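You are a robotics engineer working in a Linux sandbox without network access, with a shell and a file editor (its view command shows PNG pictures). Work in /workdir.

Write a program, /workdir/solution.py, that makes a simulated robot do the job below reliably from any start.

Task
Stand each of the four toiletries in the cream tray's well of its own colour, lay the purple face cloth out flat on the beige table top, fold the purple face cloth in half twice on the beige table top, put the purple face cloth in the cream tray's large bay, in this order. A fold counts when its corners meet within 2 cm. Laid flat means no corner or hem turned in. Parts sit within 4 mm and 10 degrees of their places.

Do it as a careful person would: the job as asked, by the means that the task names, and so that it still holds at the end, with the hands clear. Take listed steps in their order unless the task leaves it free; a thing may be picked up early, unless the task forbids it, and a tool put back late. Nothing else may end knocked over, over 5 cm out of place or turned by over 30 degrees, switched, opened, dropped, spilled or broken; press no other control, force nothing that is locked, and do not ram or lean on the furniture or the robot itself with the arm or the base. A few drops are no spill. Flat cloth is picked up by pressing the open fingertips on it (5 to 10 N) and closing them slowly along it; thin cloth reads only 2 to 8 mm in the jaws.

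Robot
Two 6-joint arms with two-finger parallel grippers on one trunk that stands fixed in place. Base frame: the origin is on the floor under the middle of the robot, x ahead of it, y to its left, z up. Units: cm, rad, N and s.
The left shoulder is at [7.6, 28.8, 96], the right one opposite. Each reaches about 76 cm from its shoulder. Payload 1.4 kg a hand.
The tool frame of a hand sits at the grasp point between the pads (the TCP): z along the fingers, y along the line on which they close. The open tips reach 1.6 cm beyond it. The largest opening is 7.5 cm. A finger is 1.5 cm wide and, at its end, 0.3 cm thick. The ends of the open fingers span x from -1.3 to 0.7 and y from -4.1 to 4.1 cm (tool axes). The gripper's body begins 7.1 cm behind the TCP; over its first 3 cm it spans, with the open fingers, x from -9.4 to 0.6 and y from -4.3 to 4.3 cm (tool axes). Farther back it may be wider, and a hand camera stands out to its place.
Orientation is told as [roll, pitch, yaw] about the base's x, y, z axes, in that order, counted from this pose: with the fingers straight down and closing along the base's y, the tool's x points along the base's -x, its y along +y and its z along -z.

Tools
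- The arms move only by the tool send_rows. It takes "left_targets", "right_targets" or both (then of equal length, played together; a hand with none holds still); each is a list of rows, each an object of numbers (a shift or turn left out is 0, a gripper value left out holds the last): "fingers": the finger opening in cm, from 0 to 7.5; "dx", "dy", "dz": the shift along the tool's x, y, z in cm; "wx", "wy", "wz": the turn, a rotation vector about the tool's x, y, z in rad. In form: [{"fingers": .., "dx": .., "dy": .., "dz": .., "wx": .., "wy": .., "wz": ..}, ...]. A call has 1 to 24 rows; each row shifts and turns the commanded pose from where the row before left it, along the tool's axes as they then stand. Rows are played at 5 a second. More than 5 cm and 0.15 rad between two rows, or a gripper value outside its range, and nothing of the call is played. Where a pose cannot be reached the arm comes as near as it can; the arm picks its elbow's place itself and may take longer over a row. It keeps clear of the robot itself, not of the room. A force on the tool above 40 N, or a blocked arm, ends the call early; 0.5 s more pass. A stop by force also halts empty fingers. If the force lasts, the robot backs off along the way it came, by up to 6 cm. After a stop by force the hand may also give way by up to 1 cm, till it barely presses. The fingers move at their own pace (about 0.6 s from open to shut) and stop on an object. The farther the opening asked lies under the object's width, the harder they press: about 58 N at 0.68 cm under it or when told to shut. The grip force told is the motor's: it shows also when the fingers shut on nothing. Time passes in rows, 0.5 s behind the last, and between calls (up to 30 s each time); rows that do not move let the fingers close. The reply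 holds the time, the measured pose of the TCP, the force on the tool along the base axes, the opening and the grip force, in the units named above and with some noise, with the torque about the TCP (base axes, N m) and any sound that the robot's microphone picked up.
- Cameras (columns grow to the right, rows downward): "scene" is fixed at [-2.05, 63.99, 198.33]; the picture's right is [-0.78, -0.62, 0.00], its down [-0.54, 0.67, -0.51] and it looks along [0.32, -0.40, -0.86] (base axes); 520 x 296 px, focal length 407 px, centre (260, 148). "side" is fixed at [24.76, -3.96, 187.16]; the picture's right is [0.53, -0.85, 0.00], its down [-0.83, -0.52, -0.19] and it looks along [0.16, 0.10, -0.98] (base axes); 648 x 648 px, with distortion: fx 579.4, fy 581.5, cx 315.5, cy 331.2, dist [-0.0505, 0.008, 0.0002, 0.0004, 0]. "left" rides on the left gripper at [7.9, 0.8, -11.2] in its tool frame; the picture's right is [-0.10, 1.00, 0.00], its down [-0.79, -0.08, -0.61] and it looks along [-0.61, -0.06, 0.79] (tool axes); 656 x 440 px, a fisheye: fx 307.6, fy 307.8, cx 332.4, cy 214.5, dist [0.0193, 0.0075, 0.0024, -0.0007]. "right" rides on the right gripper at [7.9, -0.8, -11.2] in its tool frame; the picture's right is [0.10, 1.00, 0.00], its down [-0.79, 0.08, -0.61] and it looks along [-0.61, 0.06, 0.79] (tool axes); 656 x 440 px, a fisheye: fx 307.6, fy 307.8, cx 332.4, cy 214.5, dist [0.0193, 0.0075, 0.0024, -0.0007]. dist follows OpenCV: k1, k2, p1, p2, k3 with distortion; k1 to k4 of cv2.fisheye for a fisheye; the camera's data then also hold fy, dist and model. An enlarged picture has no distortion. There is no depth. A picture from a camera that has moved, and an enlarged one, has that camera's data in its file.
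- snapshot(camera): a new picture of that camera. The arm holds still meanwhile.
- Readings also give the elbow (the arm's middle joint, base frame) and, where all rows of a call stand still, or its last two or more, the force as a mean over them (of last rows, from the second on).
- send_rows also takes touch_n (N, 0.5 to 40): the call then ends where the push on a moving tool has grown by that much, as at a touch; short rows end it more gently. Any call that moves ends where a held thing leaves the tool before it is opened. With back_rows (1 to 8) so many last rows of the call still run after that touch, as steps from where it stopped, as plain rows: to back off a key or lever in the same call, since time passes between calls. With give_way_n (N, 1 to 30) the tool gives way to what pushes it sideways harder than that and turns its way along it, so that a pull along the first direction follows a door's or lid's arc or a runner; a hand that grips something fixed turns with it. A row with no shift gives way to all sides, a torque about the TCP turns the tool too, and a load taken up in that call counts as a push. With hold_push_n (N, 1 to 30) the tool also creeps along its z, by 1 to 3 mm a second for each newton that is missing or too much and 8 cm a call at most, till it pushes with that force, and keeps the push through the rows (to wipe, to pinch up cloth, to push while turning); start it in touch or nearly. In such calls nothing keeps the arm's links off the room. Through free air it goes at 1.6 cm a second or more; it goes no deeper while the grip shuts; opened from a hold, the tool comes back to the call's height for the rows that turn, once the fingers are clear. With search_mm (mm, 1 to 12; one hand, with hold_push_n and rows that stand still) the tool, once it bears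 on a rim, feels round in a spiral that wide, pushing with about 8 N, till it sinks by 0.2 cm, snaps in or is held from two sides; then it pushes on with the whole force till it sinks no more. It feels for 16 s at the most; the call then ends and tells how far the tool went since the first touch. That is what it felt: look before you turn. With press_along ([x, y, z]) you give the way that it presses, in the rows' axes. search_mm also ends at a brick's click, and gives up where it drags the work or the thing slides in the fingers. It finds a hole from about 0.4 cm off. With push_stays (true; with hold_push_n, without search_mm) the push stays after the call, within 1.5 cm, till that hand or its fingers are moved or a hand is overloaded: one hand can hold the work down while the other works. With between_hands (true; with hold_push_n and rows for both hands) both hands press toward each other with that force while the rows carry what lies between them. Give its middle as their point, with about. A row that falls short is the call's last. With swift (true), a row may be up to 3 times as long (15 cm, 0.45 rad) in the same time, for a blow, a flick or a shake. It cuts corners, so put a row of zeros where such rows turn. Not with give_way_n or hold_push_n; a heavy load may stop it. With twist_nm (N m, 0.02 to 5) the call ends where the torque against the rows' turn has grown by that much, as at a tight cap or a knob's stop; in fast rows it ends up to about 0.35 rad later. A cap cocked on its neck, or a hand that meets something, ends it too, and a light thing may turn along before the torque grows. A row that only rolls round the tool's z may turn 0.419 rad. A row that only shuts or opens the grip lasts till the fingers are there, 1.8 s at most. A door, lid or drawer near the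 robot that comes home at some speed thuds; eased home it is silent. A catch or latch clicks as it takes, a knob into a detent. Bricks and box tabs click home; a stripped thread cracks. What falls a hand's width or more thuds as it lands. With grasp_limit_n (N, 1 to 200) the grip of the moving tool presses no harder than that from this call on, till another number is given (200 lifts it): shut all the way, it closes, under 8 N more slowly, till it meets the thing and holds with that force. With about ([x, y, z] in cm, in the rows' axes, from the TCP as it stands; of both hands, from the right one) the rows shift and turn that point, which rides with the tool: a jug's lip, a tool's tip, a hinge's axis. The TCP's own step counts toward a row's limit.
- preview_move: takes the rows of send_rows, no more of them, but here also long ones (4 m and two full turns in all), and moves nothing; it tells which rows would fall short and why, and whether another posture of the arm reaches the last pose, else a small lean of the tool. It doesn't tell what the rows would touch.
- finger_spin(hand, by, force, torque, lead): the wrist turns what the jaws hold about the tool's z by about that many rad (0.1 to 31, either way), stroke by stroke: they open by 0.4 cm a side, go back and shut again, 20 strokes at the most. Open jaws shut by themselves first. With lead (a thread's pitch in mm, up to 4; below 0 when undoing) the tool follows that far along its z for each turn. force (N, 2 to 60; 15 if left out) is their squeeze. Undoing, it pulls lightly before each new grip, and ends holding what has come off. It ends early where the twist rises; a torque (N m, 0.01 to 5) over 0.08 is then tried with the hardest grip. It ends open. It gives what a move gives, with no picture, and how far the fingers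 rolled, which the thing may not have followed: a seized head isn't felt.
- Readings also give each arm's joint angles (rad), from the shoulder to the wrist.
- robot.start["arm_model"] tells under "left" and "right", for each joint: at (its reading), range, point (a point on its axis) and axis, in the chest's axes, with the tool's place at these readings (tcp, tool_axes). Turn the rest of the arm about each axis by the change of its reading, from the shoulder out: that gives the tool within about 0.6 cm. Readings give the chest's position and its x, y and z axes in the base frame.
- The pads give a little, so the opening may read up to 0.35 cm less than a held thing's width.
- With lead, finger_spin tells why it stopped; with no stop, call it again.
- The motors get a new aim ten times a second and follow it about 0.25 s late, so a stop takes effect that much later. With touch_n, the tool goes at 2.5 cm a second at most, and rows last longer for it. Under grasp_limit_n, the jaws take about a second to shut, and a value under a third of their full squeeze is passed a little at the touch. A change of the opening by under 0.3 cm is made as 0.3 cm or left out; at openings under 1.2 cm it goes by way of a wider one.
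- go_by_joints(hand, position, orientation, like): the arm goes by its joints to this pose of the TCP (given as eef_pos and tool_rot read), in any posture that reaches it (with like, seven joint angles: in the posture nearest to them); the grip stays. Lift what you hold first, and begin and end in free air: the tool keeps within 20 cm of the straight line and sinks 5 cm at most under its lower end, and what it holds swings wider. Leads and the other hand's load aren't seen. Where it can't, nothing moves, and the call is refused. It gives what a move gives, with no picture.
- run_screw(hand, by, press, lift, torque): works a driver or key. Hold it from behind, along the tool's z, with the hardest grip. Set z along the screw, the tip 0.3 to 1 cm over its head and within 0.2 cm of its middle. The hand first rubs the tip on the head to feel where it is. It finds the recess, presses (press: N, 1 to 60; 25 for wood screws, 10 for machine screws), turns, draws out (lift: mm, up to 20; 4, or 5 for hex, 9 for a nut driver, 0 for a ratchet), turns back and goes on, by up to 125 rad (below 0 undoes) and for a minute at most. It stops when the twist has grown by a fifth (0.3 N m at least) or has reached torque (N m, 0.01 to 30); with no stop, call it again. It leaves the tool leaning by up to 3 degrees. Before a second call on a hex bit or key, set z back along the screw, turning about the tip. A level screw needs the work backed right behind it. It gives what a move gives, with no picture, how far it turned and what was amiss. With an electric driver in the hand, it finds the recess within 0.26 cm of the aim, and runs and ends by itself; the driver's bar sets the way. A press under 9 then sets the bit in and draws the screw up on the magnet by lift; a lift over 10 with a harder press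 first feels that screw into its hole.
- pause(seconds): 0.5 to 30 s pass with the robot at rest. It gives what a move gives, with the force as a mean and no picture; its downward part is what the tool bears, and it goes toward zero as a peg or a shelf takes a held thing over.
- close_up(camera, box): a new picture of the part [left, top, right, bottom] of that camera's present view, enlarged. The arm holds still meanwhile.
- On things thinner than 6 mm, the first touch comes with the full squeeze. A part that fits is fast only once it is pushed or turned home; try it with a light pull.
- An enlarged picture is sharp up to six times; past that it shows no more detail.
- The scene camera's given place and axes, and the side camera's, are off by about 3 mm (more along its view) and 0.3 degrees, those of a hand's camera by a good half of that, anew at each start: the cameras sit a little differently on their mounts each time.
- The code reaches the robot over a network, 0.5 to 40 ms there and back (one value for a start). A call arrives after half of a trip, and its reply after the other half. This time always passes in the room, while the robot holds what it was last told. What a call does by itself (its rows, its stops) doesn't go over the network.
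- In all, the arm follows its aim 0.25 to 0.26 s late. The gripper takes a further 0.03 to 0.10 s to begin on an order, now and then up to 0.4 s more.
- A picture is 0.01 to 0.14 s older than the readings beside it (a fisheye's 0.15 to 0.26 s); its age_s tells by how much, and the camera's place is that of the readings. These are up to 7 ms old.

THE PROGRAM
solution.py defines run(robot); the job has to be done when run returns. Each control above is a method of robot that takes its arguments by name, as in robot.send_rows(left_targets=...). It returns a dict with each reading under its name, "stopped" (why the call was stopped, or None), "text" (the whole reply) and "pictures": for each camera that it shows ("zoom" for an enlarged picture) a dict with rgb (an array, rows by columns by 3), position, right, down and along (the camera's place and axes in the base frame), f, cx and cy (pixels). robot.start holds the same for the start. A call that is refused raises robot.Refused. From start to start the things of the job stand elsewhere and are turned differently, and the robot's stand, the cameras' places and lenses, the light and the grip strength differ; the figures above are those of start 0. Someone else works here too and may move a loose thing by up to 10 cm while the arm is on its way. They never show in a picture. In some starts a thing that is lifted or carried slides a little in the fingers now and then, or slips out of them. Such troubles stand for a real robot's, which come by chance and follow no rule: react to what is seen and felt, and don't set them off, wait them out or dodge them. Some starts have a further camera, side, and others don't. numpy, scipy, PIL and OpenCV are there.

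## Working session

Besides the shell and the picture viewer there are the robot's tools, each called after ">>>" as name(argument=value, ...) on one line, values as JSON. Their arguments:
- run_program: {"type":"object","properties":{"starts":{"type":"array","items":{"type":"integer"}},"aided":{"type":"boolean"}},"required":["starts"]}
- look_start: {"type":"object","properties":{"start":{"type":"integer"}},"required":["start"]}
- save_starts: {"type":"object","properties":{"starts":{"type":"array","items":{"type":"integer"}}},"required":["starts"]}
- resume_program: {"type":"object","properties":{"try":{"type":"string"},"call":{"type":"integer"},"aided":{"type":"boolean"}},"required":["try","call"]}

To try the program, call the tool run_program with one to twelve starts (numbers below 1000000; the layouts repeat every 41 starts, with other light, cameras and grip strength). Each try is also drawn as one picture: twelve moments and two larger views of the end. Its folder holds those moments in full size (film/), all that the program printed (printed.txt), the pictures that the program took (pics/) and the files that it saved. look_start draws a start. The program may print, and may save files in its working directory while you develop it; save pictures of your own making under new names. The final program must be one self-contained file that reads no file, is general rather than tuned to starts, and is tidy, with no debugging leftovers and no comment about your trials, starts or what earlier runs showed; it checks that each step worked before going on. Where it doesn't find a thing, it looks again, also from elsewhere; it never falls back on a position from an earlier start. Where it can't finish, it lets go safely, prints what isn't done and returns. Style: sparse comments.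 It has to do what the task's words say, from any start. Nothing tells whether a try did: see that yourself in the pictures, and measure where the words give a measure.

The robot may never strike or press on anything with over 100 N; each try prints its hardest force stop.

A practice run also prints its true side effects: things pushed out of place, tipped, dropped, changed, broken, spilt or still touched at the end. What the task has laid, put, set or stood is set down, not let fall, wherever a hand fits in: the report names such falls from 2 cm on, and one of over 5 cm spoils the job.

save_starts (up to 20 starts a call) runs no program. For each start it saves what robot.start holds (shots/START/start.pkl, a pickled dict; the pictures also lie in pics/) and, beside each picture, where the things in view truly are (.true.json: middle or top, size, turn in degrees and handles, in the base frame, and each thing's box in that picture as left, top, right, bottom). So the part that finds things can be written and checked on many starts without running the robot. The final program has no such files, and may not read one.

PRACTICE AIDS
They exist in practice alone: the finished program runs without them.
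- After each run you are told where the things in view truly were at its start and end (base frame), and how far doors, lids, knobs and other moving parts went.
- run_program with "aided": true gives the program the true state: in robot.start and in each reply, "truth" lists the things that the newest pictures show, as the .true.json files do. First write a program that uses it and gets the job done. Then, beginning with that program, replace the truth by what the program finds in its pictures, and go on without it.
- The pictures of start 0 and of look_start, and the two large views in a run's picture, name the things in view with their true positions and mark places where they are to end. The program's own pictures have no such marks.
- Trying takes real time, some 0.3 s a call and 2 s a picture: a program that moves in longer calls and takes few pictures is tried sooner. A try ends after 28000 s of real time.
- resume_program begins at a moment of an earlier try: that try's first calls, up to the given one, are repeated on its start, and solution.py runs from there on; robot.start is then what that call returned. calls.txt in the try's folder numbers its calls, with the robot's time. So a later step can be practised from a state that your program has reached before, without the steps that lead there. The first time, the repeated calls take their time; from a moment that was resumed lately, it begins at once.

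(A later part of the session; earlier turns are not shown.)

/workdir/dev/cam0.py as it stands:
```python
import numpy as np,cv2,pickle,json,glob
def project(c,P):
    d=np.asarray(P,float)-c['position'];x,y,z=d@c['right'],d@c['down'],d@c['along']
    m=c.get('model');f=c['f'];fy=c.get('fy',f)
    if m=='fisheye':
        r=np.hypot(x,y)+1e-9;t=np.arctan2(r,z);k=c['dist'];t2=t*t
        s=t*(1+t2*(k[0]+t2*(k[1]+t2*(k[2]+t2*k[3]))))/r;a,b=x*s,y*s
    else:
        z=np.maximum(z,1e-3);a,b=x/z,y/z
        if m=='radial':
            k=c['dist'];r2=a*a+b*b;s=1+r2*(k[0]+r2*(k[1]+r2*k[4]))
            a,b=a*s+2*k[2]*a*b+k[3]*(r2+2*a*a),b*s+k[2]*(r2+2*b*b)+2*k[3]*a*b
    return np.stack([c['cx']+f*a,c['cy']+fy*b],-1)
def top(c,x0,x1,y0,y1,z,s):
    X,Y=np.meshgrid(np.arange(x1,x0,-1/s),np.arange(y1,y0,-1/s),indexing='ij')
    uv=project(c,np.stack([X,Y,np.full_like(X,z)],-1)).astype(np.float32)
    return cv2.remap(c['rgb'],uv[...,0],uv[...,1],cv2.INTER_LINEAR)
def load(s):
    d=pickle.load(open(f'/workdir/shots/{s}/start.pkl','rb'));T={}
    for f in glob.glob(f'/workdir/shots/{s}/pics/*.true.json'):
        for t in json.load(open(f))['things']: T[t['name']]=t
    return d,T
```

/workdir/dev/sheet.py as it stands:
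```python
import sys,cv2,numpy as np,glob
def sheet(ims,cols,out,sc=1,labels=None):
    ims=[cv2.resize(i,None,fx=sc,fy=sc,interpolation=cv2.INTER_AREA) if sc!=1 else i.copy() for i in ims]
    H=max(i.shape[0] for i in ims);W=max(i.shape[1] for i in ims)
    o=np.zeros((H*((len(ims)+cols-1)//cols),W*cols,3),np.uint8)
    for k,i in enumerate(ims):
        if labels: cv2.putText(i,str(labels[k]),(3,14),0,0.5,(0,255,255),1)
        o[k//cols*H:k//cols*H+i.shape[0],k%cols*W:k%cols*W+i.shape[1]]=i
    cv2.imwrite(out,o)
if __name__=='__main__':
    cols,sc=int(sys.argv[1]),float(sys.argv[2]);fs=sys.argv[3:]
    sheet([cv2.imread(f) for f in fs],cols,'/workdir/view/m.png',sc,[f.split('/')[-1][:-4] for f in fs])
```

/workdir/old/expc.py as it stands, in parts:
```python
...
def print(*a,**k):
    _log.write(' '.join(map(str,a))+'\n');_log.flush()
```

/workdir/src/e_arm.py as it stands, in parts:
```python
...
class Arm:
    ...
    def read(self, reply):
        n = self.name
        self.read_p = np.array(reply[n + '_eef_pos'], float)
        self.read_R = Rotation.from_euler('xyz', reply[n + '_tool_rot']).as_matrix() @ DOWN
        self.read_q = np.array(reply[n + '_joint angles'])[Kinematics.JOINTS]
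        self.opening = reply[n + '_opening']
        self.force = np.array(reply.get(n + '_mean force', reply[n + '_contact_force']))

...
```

```bash
cd /workdir && cat src/d_find.py src/e_arm.py src/f_bot.py
```

```text
CAP_SHARE = 0.85
CAP_HEIGHT = 1.4


def outline(colour, foot, axis, eye):
    """The edges of a toiletry as seen from `eye`: points, their tangents, outward directions, and which are the cap's."""
    r, h, _ = TOILETRIES[colour]
    front = eye - foot - axis * ((eye - foot) @ axis)
    graze = math.acos(min(r / norm(front), 1.0))
    front, side = unit(front), np.cross(axis, unit(front))

    def ring(angles):
        return np.cos(angles)[:, None] * front + np.sin(angles)[:, None] * side

    heights = np.linspace(0.4, h - CAP_HEIGHT - 0.4, 12)
    flanks, base = ring(np.repeat([-graze, graze], 12)), ring(np.linspace(-0.9, 0.9, 14) * graze)
    cap = ring(np.linspace(0, 2 * np.pi, 24, endpoint=False))
    points = foot + np.r_[flanks * r + np.tile(heights, 2)[:, None] * axis, base * r, cap * r * CAP_SHARE + h * axis]
    tangents = np.r_[np.tile(axis, (24, 1)), np.cross(axis, base), np.cross(axis, cap)]
    outward = np.r_[flanks, base - axis, cap]
    return points, tangents, outward, np.arange(len(points)) >= 38


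def fit_toiletry(view, colour, foot, axis, doubt, tilt=1e-4, cap=True, reaches=(10, 5, 2.5)):
    """Refines a toiletry's foot and axis on its edges. Also gives the shares of body and cap edges that were found."""
    images = strength(view, colour), view.rgb[..., 2].copy()
    information = np.diag(1 / np.square([*doubt, tilt, tilt]))
    x, basis, start = np.zeros(5), across(axis), (foot, axis)
    for reach in reaches:
        points, _, outward, top = outline(colour, foot, axis, view.origin)
        uv, ok = np.zeros((len(points), 2)), np.zeros(len(points), bool)
        for image, part in zip(images, (~top, top)):
            uv[part], ok[part] = view.edges(image, points[part], outward[part], reach, 4)
        clear = (view.at(view.gripper, points) < 0.1) & (cap | ~top)
        ok &= clear & (sample(view.gripper, uv) < 0.1)
        d = view.rays(uv)
        for _ in range(4):
            points, tangents, _, _ = outline(colour, foot, axis, view.origin)
            normal = unit(np.cross(points - view.origin, tangents))
            r = (normal * d).sum(1) * view.focal[0]
            push = -normal / norm(points - view.origin)[:, None] * view.focal[0]
            J = np.c_[push, (push @ basis.T) * ((points - foot) @ axis)[:, None]]
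            weight = ok / (1 + (4 * r / reach) ** 2)
            x = x - np.linalg.solve(J.T @ (J * weight[:, None]) + information, J.T @ (r * weight) + information @ x)
            foot, axis = start[0] + x[:3], unit(start[1] + x[3:] @ basis)
    good = ok & (np.abs(r) < 1.3)
    view.dbg = uv, ok, r * np.sign((normal * outward).sum(1)), top
    return foot, axis, good[~top].sum() / max(clear[~top].sum(), 16), good[top].sum() / max(clear[top].sum(), 12)


def find_standing(view, colour, world, near=None, radius=45.0):
    """The foot of an upright toiletry in this view, or None."""
    r, h, _ = TOILETRIES[colour]
    centre = view.origin[:2] if near is None else near[:2]
    grid = (centre + np.stack(np.mgrid[-radius:radius:0.4, -radius:radius:0.4], -1)).reshape(-1, 2)
    grid = grid[(world.on_table(grid) > 1) & (norm(grid - view.origin[:2]) < 45)]
    paint, white = blur(view.colour(colour), 1.0), view.plain & (view.value > 110) & (view.coolness > 0.0)
    if 'kit' in world.known and colour not in world.filled:
        ring = placed(world.pose('kit'), well(colour) + circle(12) * (r + 1.2))
        paint[view.covered(np.r_[lifted(ring, FLOOR_Z), lifted(ring, RING_Z)])] = 0
    grid = grid[np.nan_to_num(view.at(grown(paint > 0.3, 14), lifted(grid, FLOOR_Z + h - 2))) > 0]
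    if not len(grid):
        return None
    grid = grid[:: len(grid) // 20000 + 1]
    front = unit(view.origin[:2] - grid)[:, None]

    def seen(image, ahead, aside, up):
        ahead, aside, up = (np.array(a, float)[:, None] for a in np.broadcast_arrays(ahead, aside, up))
        return np.nan_to_num(view.at(image, lifted(grid[:, None] + front * ahead + left_of(front) * aside, FLOOR_Z + up[:, 0])))

    a = np.tile([-1.0, -0.5, 0, 0.5, 1.0], 3)
    top = h - CAP_HEIGHT
    body = seen(paint, r * np.cos(a), r * np.sin(a), np.repeat([0.4, top - 1.0, top - 0.3], 5)).mean(1)
    spill = seen(paint, [0, 0, 0, 0, r + 0.7, -0.3 * r, 0], np.array([-1, 1, -1, 1, 0, 0, 0]) * (r + 0.7), [1, 1, top, top, 0, h, h]).mean(1)
    cap = seen(white, *(circle(8) * 0.55 * r).T, h).mean(1)
    score = body + 0.5 * cap - spill
    for _ in range(3):
        k = score.argmax()
        if score[k] < 0.6 or body[k] < 0.2:
            break
        foot, _, body_share, cap_share = fit_toiletry(view, colour, lifted(grid[k], world.ground(grid[k])), UP, (1.0, 1.0, 0.08))
        view.dbg2 = score[k], body[k], cap[k], body_share, cap_share
        if body_share > 0.3 and body_share + cap_share > 0.9:
            return foot
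        score[norm(grid - grid[k]) < 3] = 0
    return None


def hand_shape(opening):
    """Balls (x, y, z, radius) that cover the hand, in tool axes."""
    balls = [(x, side * (opening / 2 + 0.08 * back), 1.6 - back, 0.3) for back in (0.3, 1.6, 3.1, 4.6, 6.1, 7.6)
             for x in np.linspace(0.4, -0.9 - 0.5 * back, 2 + int(back / 2.5)) for side in (-1, 1)]
    balls += [(x, y, -8.1, 1.0) for x in np.linspace(-8.4, -0.4, 5) for y in np.linspace(-3.6, 3.6, 5)]
    balls += [(x, y, -11.5, 2.2) for x in (-7.4, -4.4, -1.4) for y in (-4, 0, 4)]
    return np.array(balls + [(-4.1, 0, -15, 4.5), (-4.1, 0, -21, 5), (3.5, 0, -13, 2), (7.9, 0, -11.2, 2.8)])


class Arm:
    """One arm's readings, and where its hand truly is once the joint offsets are allowed for."""

    def __init__(self, name, start, world):
        self.name, self.world = name, world
        self.kin = Kinematics(start['arm_model'][name], np.array(start['chest position']))
        self.slack, self.tint, self.held, self.aim = np.zeros(6), None, None, None
        # The offsets tilt the hand but leave its grasp point true at a pose in the middle of the reach.
        self.middle = self.kin.inverse(lifted(self.kin.base + [33, 0], 90), DOWN)[0]
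        p, _, points, axes = self.kin.forward(self.middle)
        self.zeroing = np.cross(axes, p - points).T
        self.read(start)

    def read(self, reply):
        n = self.name
        self.read_p = np.array(reply[n + '_eef_pos'], float)
        self.read_R = Rotation.from_euler('xyz', reply[n + '_tool_rot']).as_matrix() @ DOWN
        self.read_q = np.array(reply[n + '_joint angles'])[Kinematics.JOINTS]
        self.opening = reply[n + '_opening']
        self.force = np.array(reply.get(n + '_mean force', reply[n + '_contact_force']))

    def error(self, q, offsets, slack):
        """The shift and turn from the pose that is read at these joint angles to the true one."""
        p, R, _, _ = self.kin.forward(np.array([q, q + offsets + slack, self.middle, self.middle + offsets]))
        return p[1] - p[0] - (p[3] - p[2]), R[1] @ R[0].T

    def corrected(self, offsets, slack):
        shift, rotation = self.error(self.read_q, offsets, slack)
        return self.read_p + shift, rotation @ self.read_R

    @property
    def pose(self):
        return self.corrected(self.world.offsets(self.name), self.slack)

    @property
    def tip(self):
        p, R = self.pose
        return p + R @ TIP

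    def heading(self, p):
        return bearing(np.asarray(p)[..., :2] - self.kin.base)

    def as_read(self, p, R):
        """What the readings will be when the hand truly has this pose."""
        offsets = self.world.offsets(self.name)
        q, margin = self.kin.inverse(p, R)
        shift, rotation = self.error(q - offsets if margin > -0.5 else self.read_q, offsets, self.slack)
        return p - shift, rotation.T @ R

    def load(self):
        colour, foot, axis = self.held
        p, R = self.pose
        return colour, p + R @ foot, R @ axis

    def hold(self, colour, foot, axis):
        p, R = self.pose
        self.held = colour, R.T @ (foot - p), R.T @ axis

    def balls(self, p, R, q, opening):
        shape = hand_shape(opening)
        joints = self.kin.forward(q)[2]
        forearm = joints[..., 3:4, :] + (joints[..., 2:3, :] - joints[..., 3:4, :]) * np.linspace(0, 1, 5)[:, None]
        centres = np.concatenate([p[..., None, :] + shape[:, :3] @ flipped(R), forearm], -2)
        return centres, np.r_[shape[:, 3], [4.5] * 5]

    def room(self, p, R, opening, ignore=(), elbow=0.8, loaded=False):
        """The clearance of hand and forearm at these poses; far below zero where they are out of easy reach."""
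        q, margin = self.kin.inverse(p, R)
        p = np.broadcast_to(p, q.shape[:-1] + (3,))
        centres, radii = self.balls(p, R, q, opening)
        gaps = self.world.clearance(centres, ignore) - radii
        gaps = np.where(radii > 0.5, np.minimum(gaps, centres[..., 2] - radii - TABLE_Z), gaps).min(-1)
        stand = np.maximum(centres[..., 0] - PLATE[0], centres[..., 2] - PLATE[2]) - radii
        gaps = np.where(stand.min(-1) > 1.2, gaps, np.minimum(gaps, -1))
        if loaded and self.held:
            r, h, _ = TOILETRIES[self.held[0]]
            spine = self.held[1] + np.linspace(0, h, 5)[:, None] * self.held[2]
            hull = (spine[:, None] + circle(8) @ across(self.held[2]) * r).reshape(-1, 3)
            hull = p[..., None, :] + hull @ flipped(R)
            gaps = np.minimum(gaps, np.minimum(self.world.clearance(hull, ignore), hull[..., 2] - TABLE_Z).min(-1))
        read = q - self.world.offsets(self.name)
        free = np.minimum(read - self.kin.range[:, 0], self.kin.range[:, 1] - read).min(-1)
        return np.where((np.minimum(margin, free) > 0.03) & (q[..., 2] > elbow), gaps, -99.0)

    def route(self, p, R, opening):
        """Poses that lead up, over and down to the goal with the most room; None if all ways are blocked."""
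        here, best = self.pose, (0.3, None)
        for lift in (0, 2, 4, 7, 10, 14, 18, 22):
            level = max(min(here[0][2], p[2]) + lift, 0)
            ends = np.array([lifted(here[0], max(level, here[0][2])), lifted(p, max(level, p[2]))])
            q, margin = self.kin.inverse(ends, np.array([here[1], R]))
            if margin[1] < 0 or margin[0] < -0.5:
                continue
            count = 2 + int(max(norm(ends[1] - ends[0]) / 3, np.abs(q[1] - q[0]).max() / 0.12))
            way = self.kin.forward(q[0] + (q[1] - q[0]) * np.linspace(0, 1, count + 1)[1:, None])[:2]
            gap = self.room(*way, opening, elbow=0.6, loaded=True)
            gap = np.where(way[0][:, 2] > ends[:, 2].min() - 1.5, gap, -1)
            gap = min(gap[:-1].min(), gap[-1] + 1, 2.5)
            if gap > best[0] + 0.2:
                best = gap, [(ends[0], here[1])] + list(zip(*way)) + [(p, R)]
            if gap >= 2.5:
                break
        return best[1]


class Trouble(Exception):
    """A step did not work; the caller looks again and has another try."""


class Bot:
    """Moves the hands to true poses and takes corrected pictures."""

    def __init__(self, robot):
        self.robot, self.world = robot, World()
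        self.left, self.right = self.arms = [Arm(n, robot.start, self.world) for n in ('left', 'right')]
        self.stopped = None

    def other(self, arm):
        return self.right if arm is self.left else self.left

    def send(self, rows, **options):
        try:
            reply = self.robot.send_rows(**{arm.name + '_targets': r for arm, r in rows.items()}, **options)
        except self.robot.Refused as refusal:
            raise Trouble(f'refused: {refusal}')
        for arm in self.arms:
            arm.read(reply)
        self.stopped = reply['stopped'] or next((str(v) for k, v in reply.items() if 'out of reach' in k), None)
        trace('send', self, rows, reply)
        return self.stopped is None

    def play(self, paths, step=4.0, fingers=None, rest=0, press=False, **options):
        """Runs the hands together through lists of poses. With `press` the last pose lies beyond what the hand touches."""
        aims = {arm: [arm.aim or (arm.read_p, arm.read_R)] + [arm.as_read(*pose) for pose in path] for arm, path in paths.items()}
        rows = {arm: [] for arm in aims}
        for i in range(max(map(len, aims.values())) - 1):
            legs = {arm: (a[min(i, len(a) - 1)], a[min(i + 1, len(a) - 1)]) for arm, a in aims.items()}
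            need = max(max(norm(b[0] - a[0]) / step, norm(rotvec(a[1].T @ b[1])) / 0.14) for a, b in legs.values())
            for arm, (a, b) in legs.items():
                p, R = blend(a, b, np.linspace(0, 1, math.ceil(need) + 1)) if need > 0.003 else ([], [])
                for k in range(len(p) - 1):
                    values = np.r_[R[k].T @ (p[k + 1] - p[k]), rotvec(R[k].T @ R[k + 1])]
                    rows[arm].append(dict(zip(('dx', 'dy', 'dz', 'wx', 'wy', 'wz'), values.tolist())))
        for arm, r in rows.items():
            r += [{} for _ in range(max(rest, not r))]
            if fingers is not None:
                r[0]['fingers'] = float(fingers)
            arm.aim = None
        for i in range(0, len(r), 24):
            if not self.send({arm: r[i:i + 24] for arm, r in rows.items()}, **options):
                return False
        for arm in aims:
            arm.aim = aims[arm][-1] if press else None
        return True

    def move(self, arm, p, R=None, **options):
        return self.play({arm: [(np.asarray(p, float), arm.pose[1] if R is None else R)]}, **options)

    def rise(self, arms, height, **options):
        return self.play({arm: [(arm.pose[0] + height * UP, arm.pose[1])] for arm in arms}, **options)

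    def grip(self, arms, opening, rest=1):
        self.send({arm: [{'fingers': float(opening)}] + [{} for _ in range(rest)] for arm in arms})

    def go(self, goals, fingers=None, rest=1):
        """Takes hands to poses in free air along planned ways."""
        paths = {}
        for arm, (p, R) in goals.items():
            arm.slack = np.zeros(6)
            paths[arm] = arm.route(np.asarray(p, float), R, max(arm.opening, fingers or 0))
            if paths[arm] is None:
                raise Trouble(f'no free way for the {arm.name} hand')
        if not self.play(paths, fingers=fingers, rest=rest):
            raise Trouble(f'stopped on the way: {self.stopped}')

    def settle(self, arm, p, R, within=0.1):
        """Repeats a short move till the soft joints have got there."""
        for _ in range(4):
            self.move(arm, p, R, step=2.5, rest=1)
            if norm(arm.pose[0] - p) < within or self.stopped:
                break

    def park(self, *arms):
        goals = {}
        for arm in arms:
            side = np.sign(arm.kin.base[1])
            p = np.array([20.0, arm.kin.base[1] + side * (22 if side > 0 else 13), 99.0])
            if norm(arm.pose[0] - p) > 3:
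                goals[arm] = p, tool(0.0)
        if goals:
            self.go(goals, rest=0)

    def look(self, arm):
        view = View(self.robot.snapshot(camera=arm.name)['pictures'][arm.name], arm.tint)
        arm.tint = view.tint
        self.world.digest(arm, view)
        trace('look', self, arm, view)
        return view

    def lookout(self, arm, target, turned=0.0, ahead=14.0, height=98.0):
        """A free pose whose camera has `target` in plain view, about `ahead` cm in front of it."""
        heading = arm.heading(target)
        yaw, lean, away, z = (a.ravel() for a in np.meshgrid(heading + turned + rad([0, -20, 20, -45, 45, -70, 70]), rad([0, 15, 30]),
                                                             [ahead, ahead + 6, ahead + 13], [height, height - 4]))
        R = tool(yaw, lean)
        p = lifted(target[:2] - toward(yaw) * (away + 20 * lean)[:, None], z) - (R @ CAMERA) * [1, 1, 0]
        cost = np.abs(yaw - heading - turned) + lean + (away - ahead) / 10 + (height - z) / 10
        cost[arm.room(p, R, 7.5, loaded=True) < 2] = np.inf
        if not np.isfinite(cost.min()):
            raise Trouble(f'no place to look from for the {arm.name} hand')
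        return p[cost.argmin()], R[cost.argmin()]
```

```bash
cd /workdir && cat src/g_toiletries.py src/x_trace.py src/y_bottles.py dev/fake.py dev/lib.py
```

```text
class Toiletries:
    """Finds the four toiletries and stands them in their wells."""

    def __init__(self, bot):
        self.bot, self.world = bot, bot.world
        self.cloth = np.zeros((0, 2))

    def note(self, view):
        for colour in set(TOILETRIES) - self.world.filled:
            if not any(arm.held and arm.held[0] == colour for arm in self.bot.arms):
                foot = find_standing(view, colour, self.world)
                if foot is not None:
                    self.world.standing[colour] = foot
        v, u = np.nonzero(grown(view.colour('purple'), -4)[::4, ::4])
        xy = view.on_plane(np.c_[u, v] * 4.0, TABLE_Z + 1)
        self.cloth = np.r_[self.cloth, xy[(self.world.on_table(xy) > 0) & (norm(xy - view.origin[:2]) < 45)][::5]]

    def survey(self):
        bot, world, left, right = self.bot, self.world, self.bot.left, self.bot.right
        bot.move(right, right.pose[0] + [-5, 0, 1])
        bot.play({left: [(np.array([26, 26, 98.0]), tool(0.0)), (np.array([21, 45, 98.0]), tool(0.0))],
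                  right: [(np.array([19, -33, 98.0]), tool(0.0)), (np.array([20, -22, 98.0]), tool(0.4))]}, rest=2)
        for arm in bot.arms:
            self.note(bot.look(arm))
        for turned, ahead in ((0.0, 13), (-0.8, 14), (0.8, 16)):
            self.watch({left: self.place_of('kit', [42, 45]), right: self.place_of('red', [34, -12])}, turned, ahead)
        self.hunt()

    def place_of(self, name, otherwise):
        return self.world.pose(name)[:2] if name in self.world.known else np.array(otherwise, float)

    def watch(self, targets, turned=0.0, ahead=14.0):
        bot = self.bot
        goals = {arm: bot.lookout(arm, np.asarray(xy, float), turned, ahead) for arm, xy in targets.items()}
        if len(goals) == 2 and norm(goals[bot.left][0] - goals[bot.right][0]) < 30:
            for arm in bot.arms:
                self.watch({arm: targets[arm]}, turned, ahead)
            return
        if len(goals) == 1:
            self.make_way(*goals.keys(), *(g[0] for g in goals.values()))
        bot.go(goals, fingers=7.5, rest=2)
        for arm in goals:
            self.note(bot.look(arm))

    def make_way(self, arm, *places):
        other = self.bot.other(arm)
        side = np.sign(other.kin.base[1])
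        if any(side * (other.pose[0][1] - p[1]) < 32 for p in places):
            self.bot.park(other)

    def missing(self):
        return (set(TOILETRIES) - set(self.world.standing)) | ({'kit'} - self.world.known)

    def hunt(self):
        """Looks over the table from place after place till everything is found."""
        right_edge = self.world.pose('table')[1] - TABLE_SIZE[1] / 2
        for x, y in itertools.product((36, 54), right_edge + np.array([14, 36, 58, 80])):
            if not self.missing():
                return
            try:
                self.watch({self.bot.left if y > 5 else self.bot.right: [x, y]})
            except Trouble:
                continue

    def seat(self, colour):
        return lifted(placed(self.world.pose('kit'), well(colour)), FLOOR_Z)

    @staticmethod
    def grip_height(colour):
        return max(TOILETRIES[colour][1] - 3.0, 3.9)

    def grasps(self, arm, colour, foot, leans, spare):
        """For each lean the best heading of a hand that holds the toiletry standing at `foot`, and its cost."""
        r, h, _ = TOILETRIES[colour]
        yaw, lean = np.meshgrid(arm.heading(foot) + rad(np.arange(-105, 106, 15)), leans)
        R, p, opening = tool(yaw, lean), foot + self.grip_height(colour) * UP, min(2 * r + spare, 7.5)
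        gap = np.min([arm.room(p + up * UP, R, opening, [colour], elbow) for up, elbow in ((0, 0.95), (3, 0.9), (7, 0.8))], 0)
        cost = np.where(gap > 0.15, 1.5 / (np.clip(gap, 0.15, 2.0) + 0.3) + 0.3 * np.abs(yaw - arm.heading(foot)), np.inf)
        best = np.arange(len(leans)), cost.argmin(1)
        return cost[best], R[best]

    def plan(self, arm, colour, target):
        """(cost, tool axes at the pick, at the place) for carrying an upright toiletry; the lean stays the same."""
        leans = rad(np.arange(0, 41, 5))
        (a, pick), (b, place) = (self.grasps(arm, colour, f, leans, spare) for f, spare in ((self.world.standing[colour], 2.4), (target, 1.2)))
        cost = a + b + 1.5 * np.abs(leans - 0.2)
        return cost.min(), pick[cost.argmin()], place[cost.argmin()]

    def relay_places(self, colour):
        """Bare places between the arms, the roomiest first."""
        world = self.world
        xy = np.stack(np.mgrid[29:50:3.0, -12:26:3.0], -1).reshape(-1, 2)
        room = np.minimum(world.clearance(lifted(xy, 75.0), [colour]), world.on_table(xy))
        room = np.minimum(room, box_distance(within(world.pose('kit'), xy), KIT_HALF))
        if len(self.cloth):
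            room = np.minimum(room, norm(xy[:, None] - self.cloth).min(1))
        cost = norm(xy - [34, 6]) / 10 - np.minimum(room, 10)
        return [lifted(xy[k], TABLE_Z) for k in np.argsort(cost)[:6] if room[k] > 4]

    def choose(self):
        """The next carry: straight into a well where an arm can do that, else to a place that both arms reach."""
        world, options = self.world, []
        todo = [c for c in TOILETRIES if c in world.standing and c not in world.filled]
        for rank, colour in enumerate(todo):
            for arm in self.bot.arms:
                if max(norm(f[:2] - arm.kin.base) for f in (world.standing[colour], self.seat(colour))) < 68:
                    options.append((self.plan(arm, colour, self.seat(colour))[0] + 0.3 * rank, colour, arm, None))
        if not any(o[0] < 4.5 for o in options):
            for rank, colour in enumerate(todo):
                arm = min(self.bot.arms, key=lambda a: norm(world.standing[colour][:2] - a.kin.base))
                for spot in self.relay_places(colour)[:3]:
                    if norm(spot - world.standing[colour]) > 8:
                        options.append((self.plan(arm, colour, spot)[0] + 0.3 * rank + 3, colour, arm, spot))
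        options = [o for o in options if np.isfinite(o[0])]
        if not options:
            raise Trouble('no toiletry can be reached')
        return min(options, key=lambda o: o[0])[1:]

    def pick(self, arm, colour, target):
        bot, world = self.bot, self.world
        r, h, _ = TOILETRIES[colour]
        for _ in range(4):
            cost, R, place = self.plan(arm, colour, target)
            foot = world.standing[colour]
            if not np.isfinite(cost):
                raise Trouble(f'no grasp on the {colour} one')
            self.make_way(arm, foot, target)
            bot.go({arm: (foot + (h + 3.5) * UP, R)}, fingers=min(2 * r + 2.4, 7.5), rest=2)
            seen = find_standing(bot.look(arm), colour, world, foot, 14)
            if seen is None:
                del world.standing[colour]
                raise Trouble(f'the {colour} one is not where it was')
            world.standing[colour] = seen
            if norm(seen - foot) < 1.2:
                break
        else:
            raise Trouble(f'the {colour} one does not stay put')
        grasp = seen + self.grip_height(colour) * UP
        if not bot.play({arm: [(lifted(grasp, arm.pose[0][2] - 0.7), R), (grasp, R)]}, step=2.0, rest=1):
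            raise Trouble(f'met something at the {colour} one')
        if norm(arm.pose[0] - grasp) > 0.2:
            bot.settle(arm, grasp, R, 0.2)
        bot.grip([arm], 2 * r - 0.9, rest=3)
        if abs(arm.opening - 2 * r + 0.1) > 0.45:
            bot.grip([arm], 7.5 if arm.opening > 2 * r else min(2 * r + 2.4, 7.5))
            raise Trouble(f'the fingers did not close on the {colour} one')
        arm.hold(colour, seen + ((arm.pose[0] - seen) @ R[:, 1]) * R[:, 1], UP)
        del world.standing[colour]
        return place

    def check_load(self, arm, view):
        """Measures how the toiletry sits in the fingers."""
        colour, foot, axis = arm.load()
        if arm.opening < 2 * TOILETRIES[colour][0] * CAP_SHARE - 0.5:
            raise Trouble(f'the {colour} one has left the fingers')
        fits = [fit_toiletry(view, colour, foot - slid * axis, axis, [0.3, 0.3, 0.3], 0.05, cap=False) for slid in (0, 0.8, 1.6)]
        foot, axis, share, _ = max(fits, key=lambda f: f[2] - 0.1 * norm(f[0] - foot))
        trace('load', self.bot, arm, view, foot, axis, share)
        if share > 0.4:
            arm.hold(colour, foot, axis)

    @staticmethod
    def standing_at(arm, foot, R):
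        """The tool pose nearest to the axes R at which the held toiletry stands upright at `foot`."""
        axis = R @ arm.held[2]
        R = turn(unit(np.cross(axis, UP)) * math.acos(min(axis[2], 1.0))) @ R
        return foot - R @ arm.held[1], R

    def line_up(self, arm, colour, height, R, within):
        for _ in range(4):
            self.check_load(arm, self.bot.look(arm))
            goal = self.seat(colour) + height * UP
            off = arm.load()[1] - goal
            if norm(off[:2]) < within and abs(off[2]) < 0.4:
                return
            if norm(off[:2]) > 1.5:
                self.bot.go({arm: self.standing_at(arm, self.seat(colour) + 4.5 * UP, R)}, rest=2)
            else:
                self.bot.settle(arm, *self.standing_at(arm, goal, R), 0.06)

    def lower(self, arm, foot, R):
        """Sets the held toiletry down; tells whether it got all the way."""
        self.bot.move(arm, *self.standing_at(arm, foot + 0.5 * UP, R), step=1.0, press=True)
        self.bot.move(arm, *self.standing_at(arm, foot - 0.5 * UP, R), step=0.5, rest=1, press=True)
        return arm.load()[1][2] < foot[2] + 0.7

    def let_go(self, arm, foot):
        colour = arm.held[0]
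        r, h, _ = TOILETRIES[colour]
        self.bot.move(arm, arm.pose[0] - 0.1 * UP)
        self.bot.grip([arm], 2 * r + 1.2, rest=2)
        arm.held = None
        self.world.standing[colour] = foot
        self.bot.move(arm, lifted(arm.pose[0], foot[2] + h + 3.5), step=2.5, rest=2)
        seen = find_standing(self.bot.look(arm), colour, self.world, foot, 4)
        trace('let go', self.bot, colour, foot, seen)
        return seen

    def insert(self, arm, colour, R):
        bot = self.bot
        bot.go({arm: self.standing_at(arm, self.seat(colour) + 4.5 * UP, R)}, rest=2)
        for _ in range(5):
            self.line_up(arm, colour, RING_Z - FLOOR_Z + 0.7, R, 0.07)
            if self.lower(arm, self.seat(colour), R):
                self.world.filled.add(colour)
                self.let_go(arm, self.seat(colour))
                return
            bot.rise([arm], 1.5, rest=2)
        raise Trouble(f'the {colour} one does not go into its well')

    def set_down(self, arm, spot, R):
        self.bot.go({arm: self.standing_at(arm, spot + 2.5 * UP, R)}, rest=2)
        self.check_load(arm, self.bot.look(arm))
        self.lower(arm, spot, R)
        colour = arm.held[0]
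        seen = self.let_go(arm, spot)
        if seen is not None:
            self.world.standing[colour] = seen

    def carry(self):
        colour, arm, spot = self.choose()
        trace('carry', self.bot, colour, arm.name, spot)
        R = self.pick(arm, colour, self.seat(colour) if spot is None else spot)
        if spot is None:
            self.insert(arm, colour, R)
        else:
            self.set_down(arm, spot, R)


import pickle, time, traceback
_log = open('log.txt', 'w') if __name__ != '__main__' else None
_S = dict(t=0, n=0, T={}, t0=time.time(), calls=0)
np.set_printoptions(suppress=True, linewidth=200, precision=2)
NAMES = dict(blue='shower gel bottle', orange='shampoo bottle', pink='hand cream jar', green='deodorant stick')


def say(*a):
    _log.write('%5.1f ' % _S['t'] + ' '.join(str(round(x, 2) if isinstance(x, float) else x) for x in a) + '\n'); _log.flush()


def spy(robot):
    for name in ('send_rows', 'snapshot', 'pause', 'close_up'):
        def wrapped(_f=getattr(robot, name), **k):
            r = _f(**k); _S['calls'] += 1
            for t in r.get('truth', []): _S['T'][t['name']] = t
            _S['t'] = r.get('time_s', _S['t'])
            return r
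        setattr(robot, name, wrapped)
    for t in robot.start.get('truth', []): _S['T'][t['name']] = t


def trace(kind, bot, *a):
    if kind == 'send':
        rows, reply = a
        say('  send', _S['calls'], [(m.name[0], len(r), m.pose[0].round(2).tolist(), m.opening, m.force.round().tolist()) for m, r in rows.items()], (bot.stopped or '')[:110])
    elif kind == 'look':
        arm, v = a; _S['n'] += 1; W = bot.world
        pickle.dump(dict(x=W.x, known=W.known, filled=W.filled, standing=W.standing, origin=v.origin, axes=v.axes, tint=v.tint, arm=arm.name, pose=arm.pose, held=arm.held,
                         pic=dict(rgb=cv2.imencode('.jpg', v.raw[:, :, ::-1], [1, 97])[1], f=v.focal[0], fy=v.focal[1], cx=v.centre[0], cy=v.centre[1], dist=v.dist), T=_S['T']), open('v%03d.pkl' % _S['n'], 'wb'))
        say(' look', _S['n'], arm.name, [len(g[1]) for g in v.fit.lines], v.confirms, 'kit', W.pose('kit'), 'red', W.pose('red'), 'sl', np.degrees(arm.slack).round(1), 'real', round(time.time() - _S['t0']))
    elif kind == 'load':
        arm, v, foot, axis, share = a; c = arm.held[0]; t = _S['T'].get(NAMES[c]); k = _S['T'].get('cream shower kit tray')
        seat = placed(bot.world.pose('kit'), well(c)); extra = ''
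        if t and k: extra = 'true', np.array(t['centre'][:2]) - placed(np.r_[k['centre'][:2], rad(k['yaw'])], well(c)), t.get('foot_top_z'), t.get('tilt')
        say(' load', c, 'off', foot[:2] - seat, 'z', foot[2], 'tilt', np.degrees(axis[:2]), 'moved', foot - arm.load()[1], 'share', share, *extra)
    else:
        say(kind, *a)


def run(robot):
    spy(robot)
    bot = Bot(robot)
    job = Toiletries(bot)
    try:
        job.survey()
        say('found', job.world.standing, job.world.leaflet)
        for _ in range(12):
            if len(job.world.filled) == 4:
                break
            try:
                job.carry()
            except Trouble as e:
                say('TROUBLE', e); print('TROUBLE', e)
                if any(a.held for a in bot.arms):
                    break
                bot.rise([a for a in bot.arms if a.pose[0][2] < 88] or [bot.left], 5)
                job.hunt()
        bot.park(*bot.arms)
    except Exception:
        print(traceback.format_exc()[-600:])
    print('filled', sorted(job.world.filled), _S['t'], _S['calls'])
# kinematic stand-in: no pictures, world from a saved layout; for testing the planners
exec(open('/workdir/dev/lib.py').read())
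def trace(*a):pass
LL=pickle.load(open('/workdir/dev/layouts.pkl','rb'))
N=dict(blue='shower gel bottle',orange='shampoo bottle',pink='hand cream jar',green='deodorant stick')
from cam0 import load as load_start
class Fake:
    class Refused(Exception):pass
    def __init__(s,k):
        s.start,s.T=load_start(k);s.r=dict(s.start);s.A={n:Arm(n,s.start,World()) for n in('left','right')};s.t=0
    def send_rows(s,**k):
        for n,a in s.A.items():
            rows=k.get(n+'_targets')
            if not rows:continue
            assert len(rows)<=24
            a.read(s.r);p,R=a.read_p,a.read_R
            for r in rows:
                d=np.array([r.get(x,0.) for x in('dx','dy','dz')]);w=np.array([r.get(x,0.) for x in('wx','wy','wz')]);assert norm(d)<=5 and norm(w)<=.15
                p=p+R@d;R=R@turn(w)
                if 'fingers' in r:s.r[n+'_opening']=r['fingers']
            q,m=a.kin.inverse(p,R);assert m>-.02,(n,p,m)
            s.r[n+'_eef_pos']=p;s.r[n+'_tool_rot']=Rotation.from_matrix(R@DOWN).as_euler('xyz');s.r[n+'_joint angles']=np.insert(q,2,0);L=len(rows)
        s.t+=L*.2+.5;return s.r
def setup(k):
    rb=Fake(k);bot=Bot(rb);W=bot.world;l=LL[k%41];W.put('table',[*l['table'][:2],0]);W.put('kit',[*l['tray'][:2],rad(l['tray'][2])]);W.put('red',[*l['red'][:2],rad(l['red'][2])])
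    W.leaflet=np.r_[l['leaf'][:2],rad(l['leaf'][2])];red=W.pose('red')
    for c,o in zip(('blue','orange','pink','green'),((4,4),(-4,4),(-4,-4),(4,-4))): W.standing[c]=lifted(placed(red,o),74.4)
    return rb,bot,l
if __name__=='__main__':
  for k in map(int,sys.argv[1:]) if sys.argv[1:] else range(41):
    rb,bot,l=setup(k);W=bot.world;job=Toiletries(bot);job.note=lambda v:None;bot.look=lambda a:None;job.check_load=lambda *a:None;t0=time.time()
    C=np.array(l['cloth'])[:,:2];job.cloth=np.array([a+(b-a)*t for a in C for b in C for t in(0,.25,.5)])
    find_standing=lambda v,c,w,f,r:f
    g0=bot.grip
    def grip(arms,o,rest=1):
        g0(arms,o,rest)
        if rest==3: rb.r[arms[0].name+'_opening']+=.8;arms[0].opening+=.8
    bot.grip=grip;out=[]
    def trace(kind,b,*a):
        if kind=='carry':out.append(a[0][0]+a[1][0].upper()+('' if a[2] is None else str(a[2][:2].astype(int))))
    try:
        job.survey()
        for _ in range(10):
            if len(W.filled)<4: job.carry()
        bot.park(*bot.arms)
    except Trouble as e: out.append('TROUBLE '+str(e))
    print(k,' '.join(out),round(rb.t),'%.0fs'%(time.time()-t0),flush=True)
import sys,glob,pickle,time
sys.path[:0]=['/workdir/dev']
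from sheet import sheet
for _f in sorted(glob.glob('/workdir/src/[a-w]_*.py')): exec(compile(open(_f).read(),_f,'exec'))
np.set_printoptions(suppress=True,linewidth=220,precision=2)
```

```bash
cd /workdir; python3 dev/fake.py 2>&1 | head -50
```

```text
0 pL bR gR[35  0] gL oR[35  0] oL 136 6s
1 gL TROUBLE no free way for the right hand 13 1s
2 pL TROUBLE no free way for the left hand 23 2s
3 pL TROUBLE no free way for the right hand 14 1s
4 pL oL gL bR[35  6] TROUBLE no free way for the right hand 78 5s
5 pL gL TROUBLE no free way for the left hand 45 2s
6 pL gR oR[35  6] oL bR[35  6] bL 142 5s
7 pL TROUBLE no free way for the right hand 13 1s
8 pL TROUBLE no free way for the right hand 13 2s
9 gL TROUBLE no free way for the right hand 14 1s
10 gR pL oR[35  6] oL bR[35  6] bL 153 6s
11 pL gR[35  6] gL oR[35  6] oL bR[35  6] bL 164 7s
12 pL TROUBLE no free way for the right hand 14 3s
13 gR pR[35  0] pL oR[35  0] oL bR[35  0] bL 160 7s
14 gR pR oR bR[32  3] bL 113 6s
15 gL TROUBLE no free way for the right hand 14 2s
16 pL TROUBLE no free way for the right hand 13 1s
17 pL TROUBLE no free way for the right hand 14 1s
18 pL gL TROUBLE no free way for the left hand 46 2s
19 pL TROUBLE no free way for the right hand 14 1s
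20 gL oL pL bL 104 3s
21 gL TROUBLE no free way for the right hand 14 1s
22 pL TROUBLE no free way for the right hand 14 1s
23 pL TROUBLE no free way for the right hand 13 1s
24 pL TROUBLE no free way for the right hand 14 1s
25 pL oL gR[35  6] gL bR[35  6] bL 139 5s
26 pL oL bR gR[35  3] gL 118 4s
27 gL TROUBLE no free way for the right hand 14 1s
28 gR pR oR[35  0] oL bR[35  0] bL 140 3s
29 oL TROUBLE no free way for the right hand 14 1s
30 gL TROUBLE no free way for the right hand 14 1s
31 pL gL TROUBLE no free way for the left hand 47 2s
32 pL oL gL bR[35  6] TROUBLE no free way for the right hand 82 4s
33 pL gL oL bR[35  6] TROUBLE no free way for the right hand 84 3s
34 pL TROUBLE no free way for the right hand 14 1s
35 pL gR[35  6] gL oR[35  6] oL bR[35  6] bL 156 6s
36 gR pR[35  3] pL oR[35  3] oL bR[35  3] bL 163 4s
37 pL oL gL bL 107 3s
38 pL gL oL bR[35  6] TROUBLE no free way for the right hand 76 3s
39 pL TROUBLE no free way for the right hand 14 1s
40 pL oL gR[35  0] gL bR[35  0] bL 137 4s
```

View /workdir/start0/pics/000_scene.png

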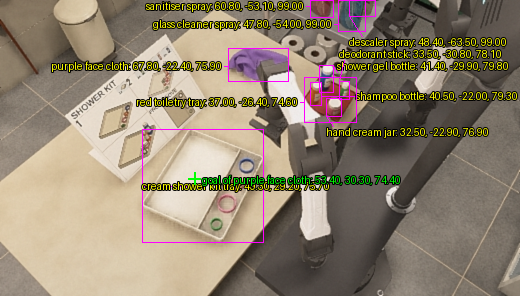

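View /workdir/start0/pics/000_side.png

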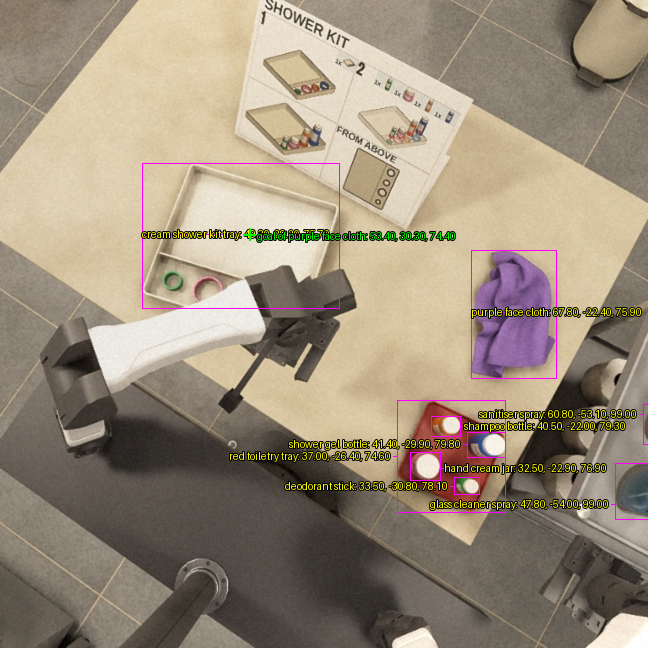

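```bash
cd /workdir && cat > dev/t.py <<'E'
exec(open('/workdir/dev/lib.py').read())
from cam0 import load
LL=pickle.load(open('/workdir/dev/layouts.pkl','rb'))
print(LL[0].keys())
for k in range(0,41):
    s,T=load(k);l=LL[k]
    fe,re=l['table'][0]-40,l['table'][1]-61
    sp=[(round(t['centre'][0]-fe),round(t['centre'][1]-re)) for n,t in T.items() if 'spray' in n]
    print(k,'front %.1f right %.1f'%(fe,re),sp,np.round(s['right_eef_pos']),np.round(s['left_eef_pos']),'tray',np.round(l['tray']),'red',np.round(l['red']))
print([ (n,t.get('size')) for n,t in T.items()])
E
python3 dev/t.py
```

```text
dict_keys(['leaf', 'tray', 'red', 'table', 'cloth'])
0 front 24.5 right -38.0 [(23, -16), (24, -26), (36, -15)] [ 25. -48.  96.] [32.  8. 96.] tray [  49.   29. -165.] red [ 37. -26. -83.]
1 front 19.5 right -23.0 [(24, -26), (23, -16), (37, -25)] [ 27. -45. 103.] [30. 26. 96.] tray [  40.   57. -103.] red [ 34.  -6. -75.]
2 front 19.5 right -33.0 [(23, -16)] [32. -9. 96.] [36. 23. 98.] tray [42. 34. 16.] red [ 32. -16. -70.]
3 front 19.5 right -23.0 [(23, -16)] [27.  0. 96.] [ 33.  29. 102.] tray [ 40.  58. -90.] red [  33.  -11. -106.]
4 front 19.5 right -33.0 [(23, -16)] [ 32. -11.  96.] [30. 14. 96.] tray [  42.   38. -169.] red [ 34. -20. -95.]
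5 front 19.5 right -33.0 [(23, -16), (24, -26), (36, -15)] [ 26. -46. 102.] [35. 18. 96.] tray [46. 30. 10.] red [ 31. -22. -88.]
6 front 19.5 right -43.0 [(23, -16), (24, -26), (36, -15)] [ 25. -48. 101.] [32.  8. 96.] tray [ 43.  38. -79.] red [ 37. -28. -90.]
7 front 19.5 right -28.0 [(23, -16)] [ 26.  -7. 101.] [35. 24. 96.] tray [40. 38. 12.] red [ 34. -12. -67.]
8 front 14.5 right -33.0 [] [27. -5. 96.] [34. 20. 96.] tray [ 38.  44. -81.] red [  30.  -19. -100.]
9 front 19.5 right -18.0 [(24, -26), (23, -16), (37, -25)] [ 28. -43. 103.] [26. 30. 96.] tray [ 44.  63. -85.] red [ 33.  -1. -77.]
10 front 19.5 right -43.0 [] [ 30. -15. 100.] [ 27.   6. 101.] tray [ 43.  35. -81.] red [ 34. -29. -73.]
11 front 24.5 right -38.0 [(23, -16)] [ 30. -15. 101.] [ 31.  12. 100.] tray [48. 40.  6.] red [  36.  -27. -101.]
12 front 14.5 right -28.0 [(23, -16)] [27. -4. 99.] [ 31.  25. 102.] tray [38. 52.  9.] red [ 30. -15. -94.]
13 front 24.5 right -48.0 [(23, -16), (24, -26), (36, -15)] [ 23. -50. 100.] [32.  8. 96.] tray [ 47.  30. -74.] red [ 36. -33. -97.]
14 front 19.5 right -43.0 [(23, -16), (36, -15)] [ 33. -22. 101.] [32. 10. 96.] tray [ 42.  26. -99.] red [ 36. -25. -81.]
15 front 14.5 right -28.0 [(23, -16)] [27. -1. 96.] [32. 24. 96.] tray [ 40.  48. -78.] red [  28.  -11. -102.]
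16 front 19.5 right -23.0 [(24, -26), (23, -16), (37, -25), (36, -15)] [ 26. -45. 103.] [32. 23. 96.] tray [ 43.  55. -89.] red [ 36.  -8. -88.]
17 front 19.5 right -23.0 [(23, -16)] [27. -3. 96.] [27. 29. 96.] tray [ 40.  57. -99.] red [ 34. -10. -77.]
18 front 24.5 right -38.0 [] [ 32. -11.  96.] [31. 12. 96.] tray [46. 39.  9.] red [ 34. -23. -91.]
19 front 14.5 right -28.0 [(23, -16), (36, -15)] [27. -5. 96.] [ 27.  19. 103.] tray [ 35.  59. -78.] red [ 30. -13. -96.]
20 front 19.5 right -33.0 [] [27. -6. 96.] [32. 23. 96.] tray [ 47.  44. -87.] red [ 33. -16. -99.]
21 front 19.5 right -18.0 [(24, -26), (23, -16), (37, -25)] [ 28. -43. 103.] [ 29.  27. 101.] tray [ 44.  64. -68.] red [ 35.  -5. -74.]
22 front 19.5 right -28.0 [(23, -16), (36, -15)] [32. -9. 96.] [ 29.  17. 103.] tray [ 42.  43. 168.] red [ 31. -12. -87.]
23 front 19.5 right -28.0 [(23, -16), (24, -26), (36, -15)] [ 25. -46.  99.] [ 32.  22. 101.] tray [ 40.  58. -80.] red [ 34. -13. -98.]
24 front 14.5 right -28.0 [(23, -16), (36, -15)] [33. -7. 96.] [32. 23. 96.] tray [ 43.  50. 179.] red [ 30. -14. -76.]
25 front 24.5 right -38.0 [(23, -16), (36, -15)] [ 38. -19.  96.] [ 25.  11. 102.] tray [  51.   34. -167.] red [ 36. -26. -74.]
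26 front 24.5 right -38.0 [(23, -16), (36, -15)] [ 35. -19.  96.] [ 25.  10. 101.] tray [  48.   31. -172.] red [ 36. -24. -86.]
27 front 24.5 right -18.0 [(23, -16), (24, -26), (36, -15), (37, -25)] [ 30. -39.  96.] [33. 30. 96.] tray [49. 56. -5.] red [ 40.  -5. -82.]
28 front 24.5 right -48.0 [(23, -16), (24, -26), (36, -15)] [ 22. -51.  96.] [27.  3. 96.] tray [ 47.  29. -80.] red [ 37. -38. -87.]
29 front 14.5 right -28.0 [(23, -16)] [27. -3. 96.] [30. 25. 98.] tray [ 36.  52. -80.] red [ 26. -13. -92.]
30 front 14.5 right -33.0 [(23, -16), (36, -15)] [ 31. -11.  96.] [ 30.  14. 101.] tray [ 37.  34. 161.] red [ 31. -18. -88.]
31 front 24.5 right -33.0 [(23, -16)] [ 31. -11.  96.] [35. 18. 96.] tray [46. 48. -4.] red [ 40. -20. -85.]
32 front 19.5 right -33.0 [(23, -16), (36, -15)] [ 32. -11.  98.] [30. 14. 96.] tray [ 45.  41. 169.] red [ 33. -21. -91.]
33 front 19.5 right -33.0 [] [26. -7. 98.] [35. 18. 96.] tray [42. 42. 73.] red [ 31. -21. -96.]
34 front 14.5 right -28.0 [(23, -16)] [27. -2. 96.] [36. 28. 97.] tray [  36.   53. -101.] red [ 30. -13. -97.]
35 front 19.5 right -43.0 [(23, -16)] [ 29. -16.  99.] [ 26.   9. 101.] tray [ 39.  40. -92.] red [  34.  -26. -109.]
36 front 24.5 right -48.0 [(23, -16), (36, -15)] [ 37. -29.  96.] [27.  4. 96.] tray [ 48.  30. -80.] red [ 36. -34. -88.]
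37 front 14.5 right -38.0 [] [32. -9. 96.] [31. 12. 96.] tray [ 41.  41. -95.] red [ 30. -20. -76.]
38 front 19.5 right -33.0 [(23, -16), (36, -15)] [32. -9. 96.] [30. 14. 99.] tray [39. 37.  1.] red [  33.  -20. -109.]
39 front 14.5 right -28.0 [(23, -16)] [27. -5. 96.] [34. 21. 96.] tray [ 38.  53. -24.] red [ 28. -15. -80.]
40 front 24.5 right -38.0 [(23, -16)] [ 31. -13.  98.] [31. 12. 96.] tray [50. 24. 78.] red [ 36. -26. -87.]
[('cream shower kit tray', [29.0, 32.0, 3.5]), ('shower gel bottle', [4.2, 4.2, 10.9]), ('shampoo bottle', [3.5, 3.5, 9.9]), ('hand cream jar', [5.0, 5.0, 5.0]), ('deodorant stick', [2.8, 2.8, 7.4]), ('purple face cloth', None), ('beige table top', [121.0, 79.0]), ("cream tray's large bay", [19.2, 30.8]), ('red toiletry tray', [16.0, 16.0, 1.2]), ('glass cleaner spray', [9.4, 6.0, 28.0])]
```

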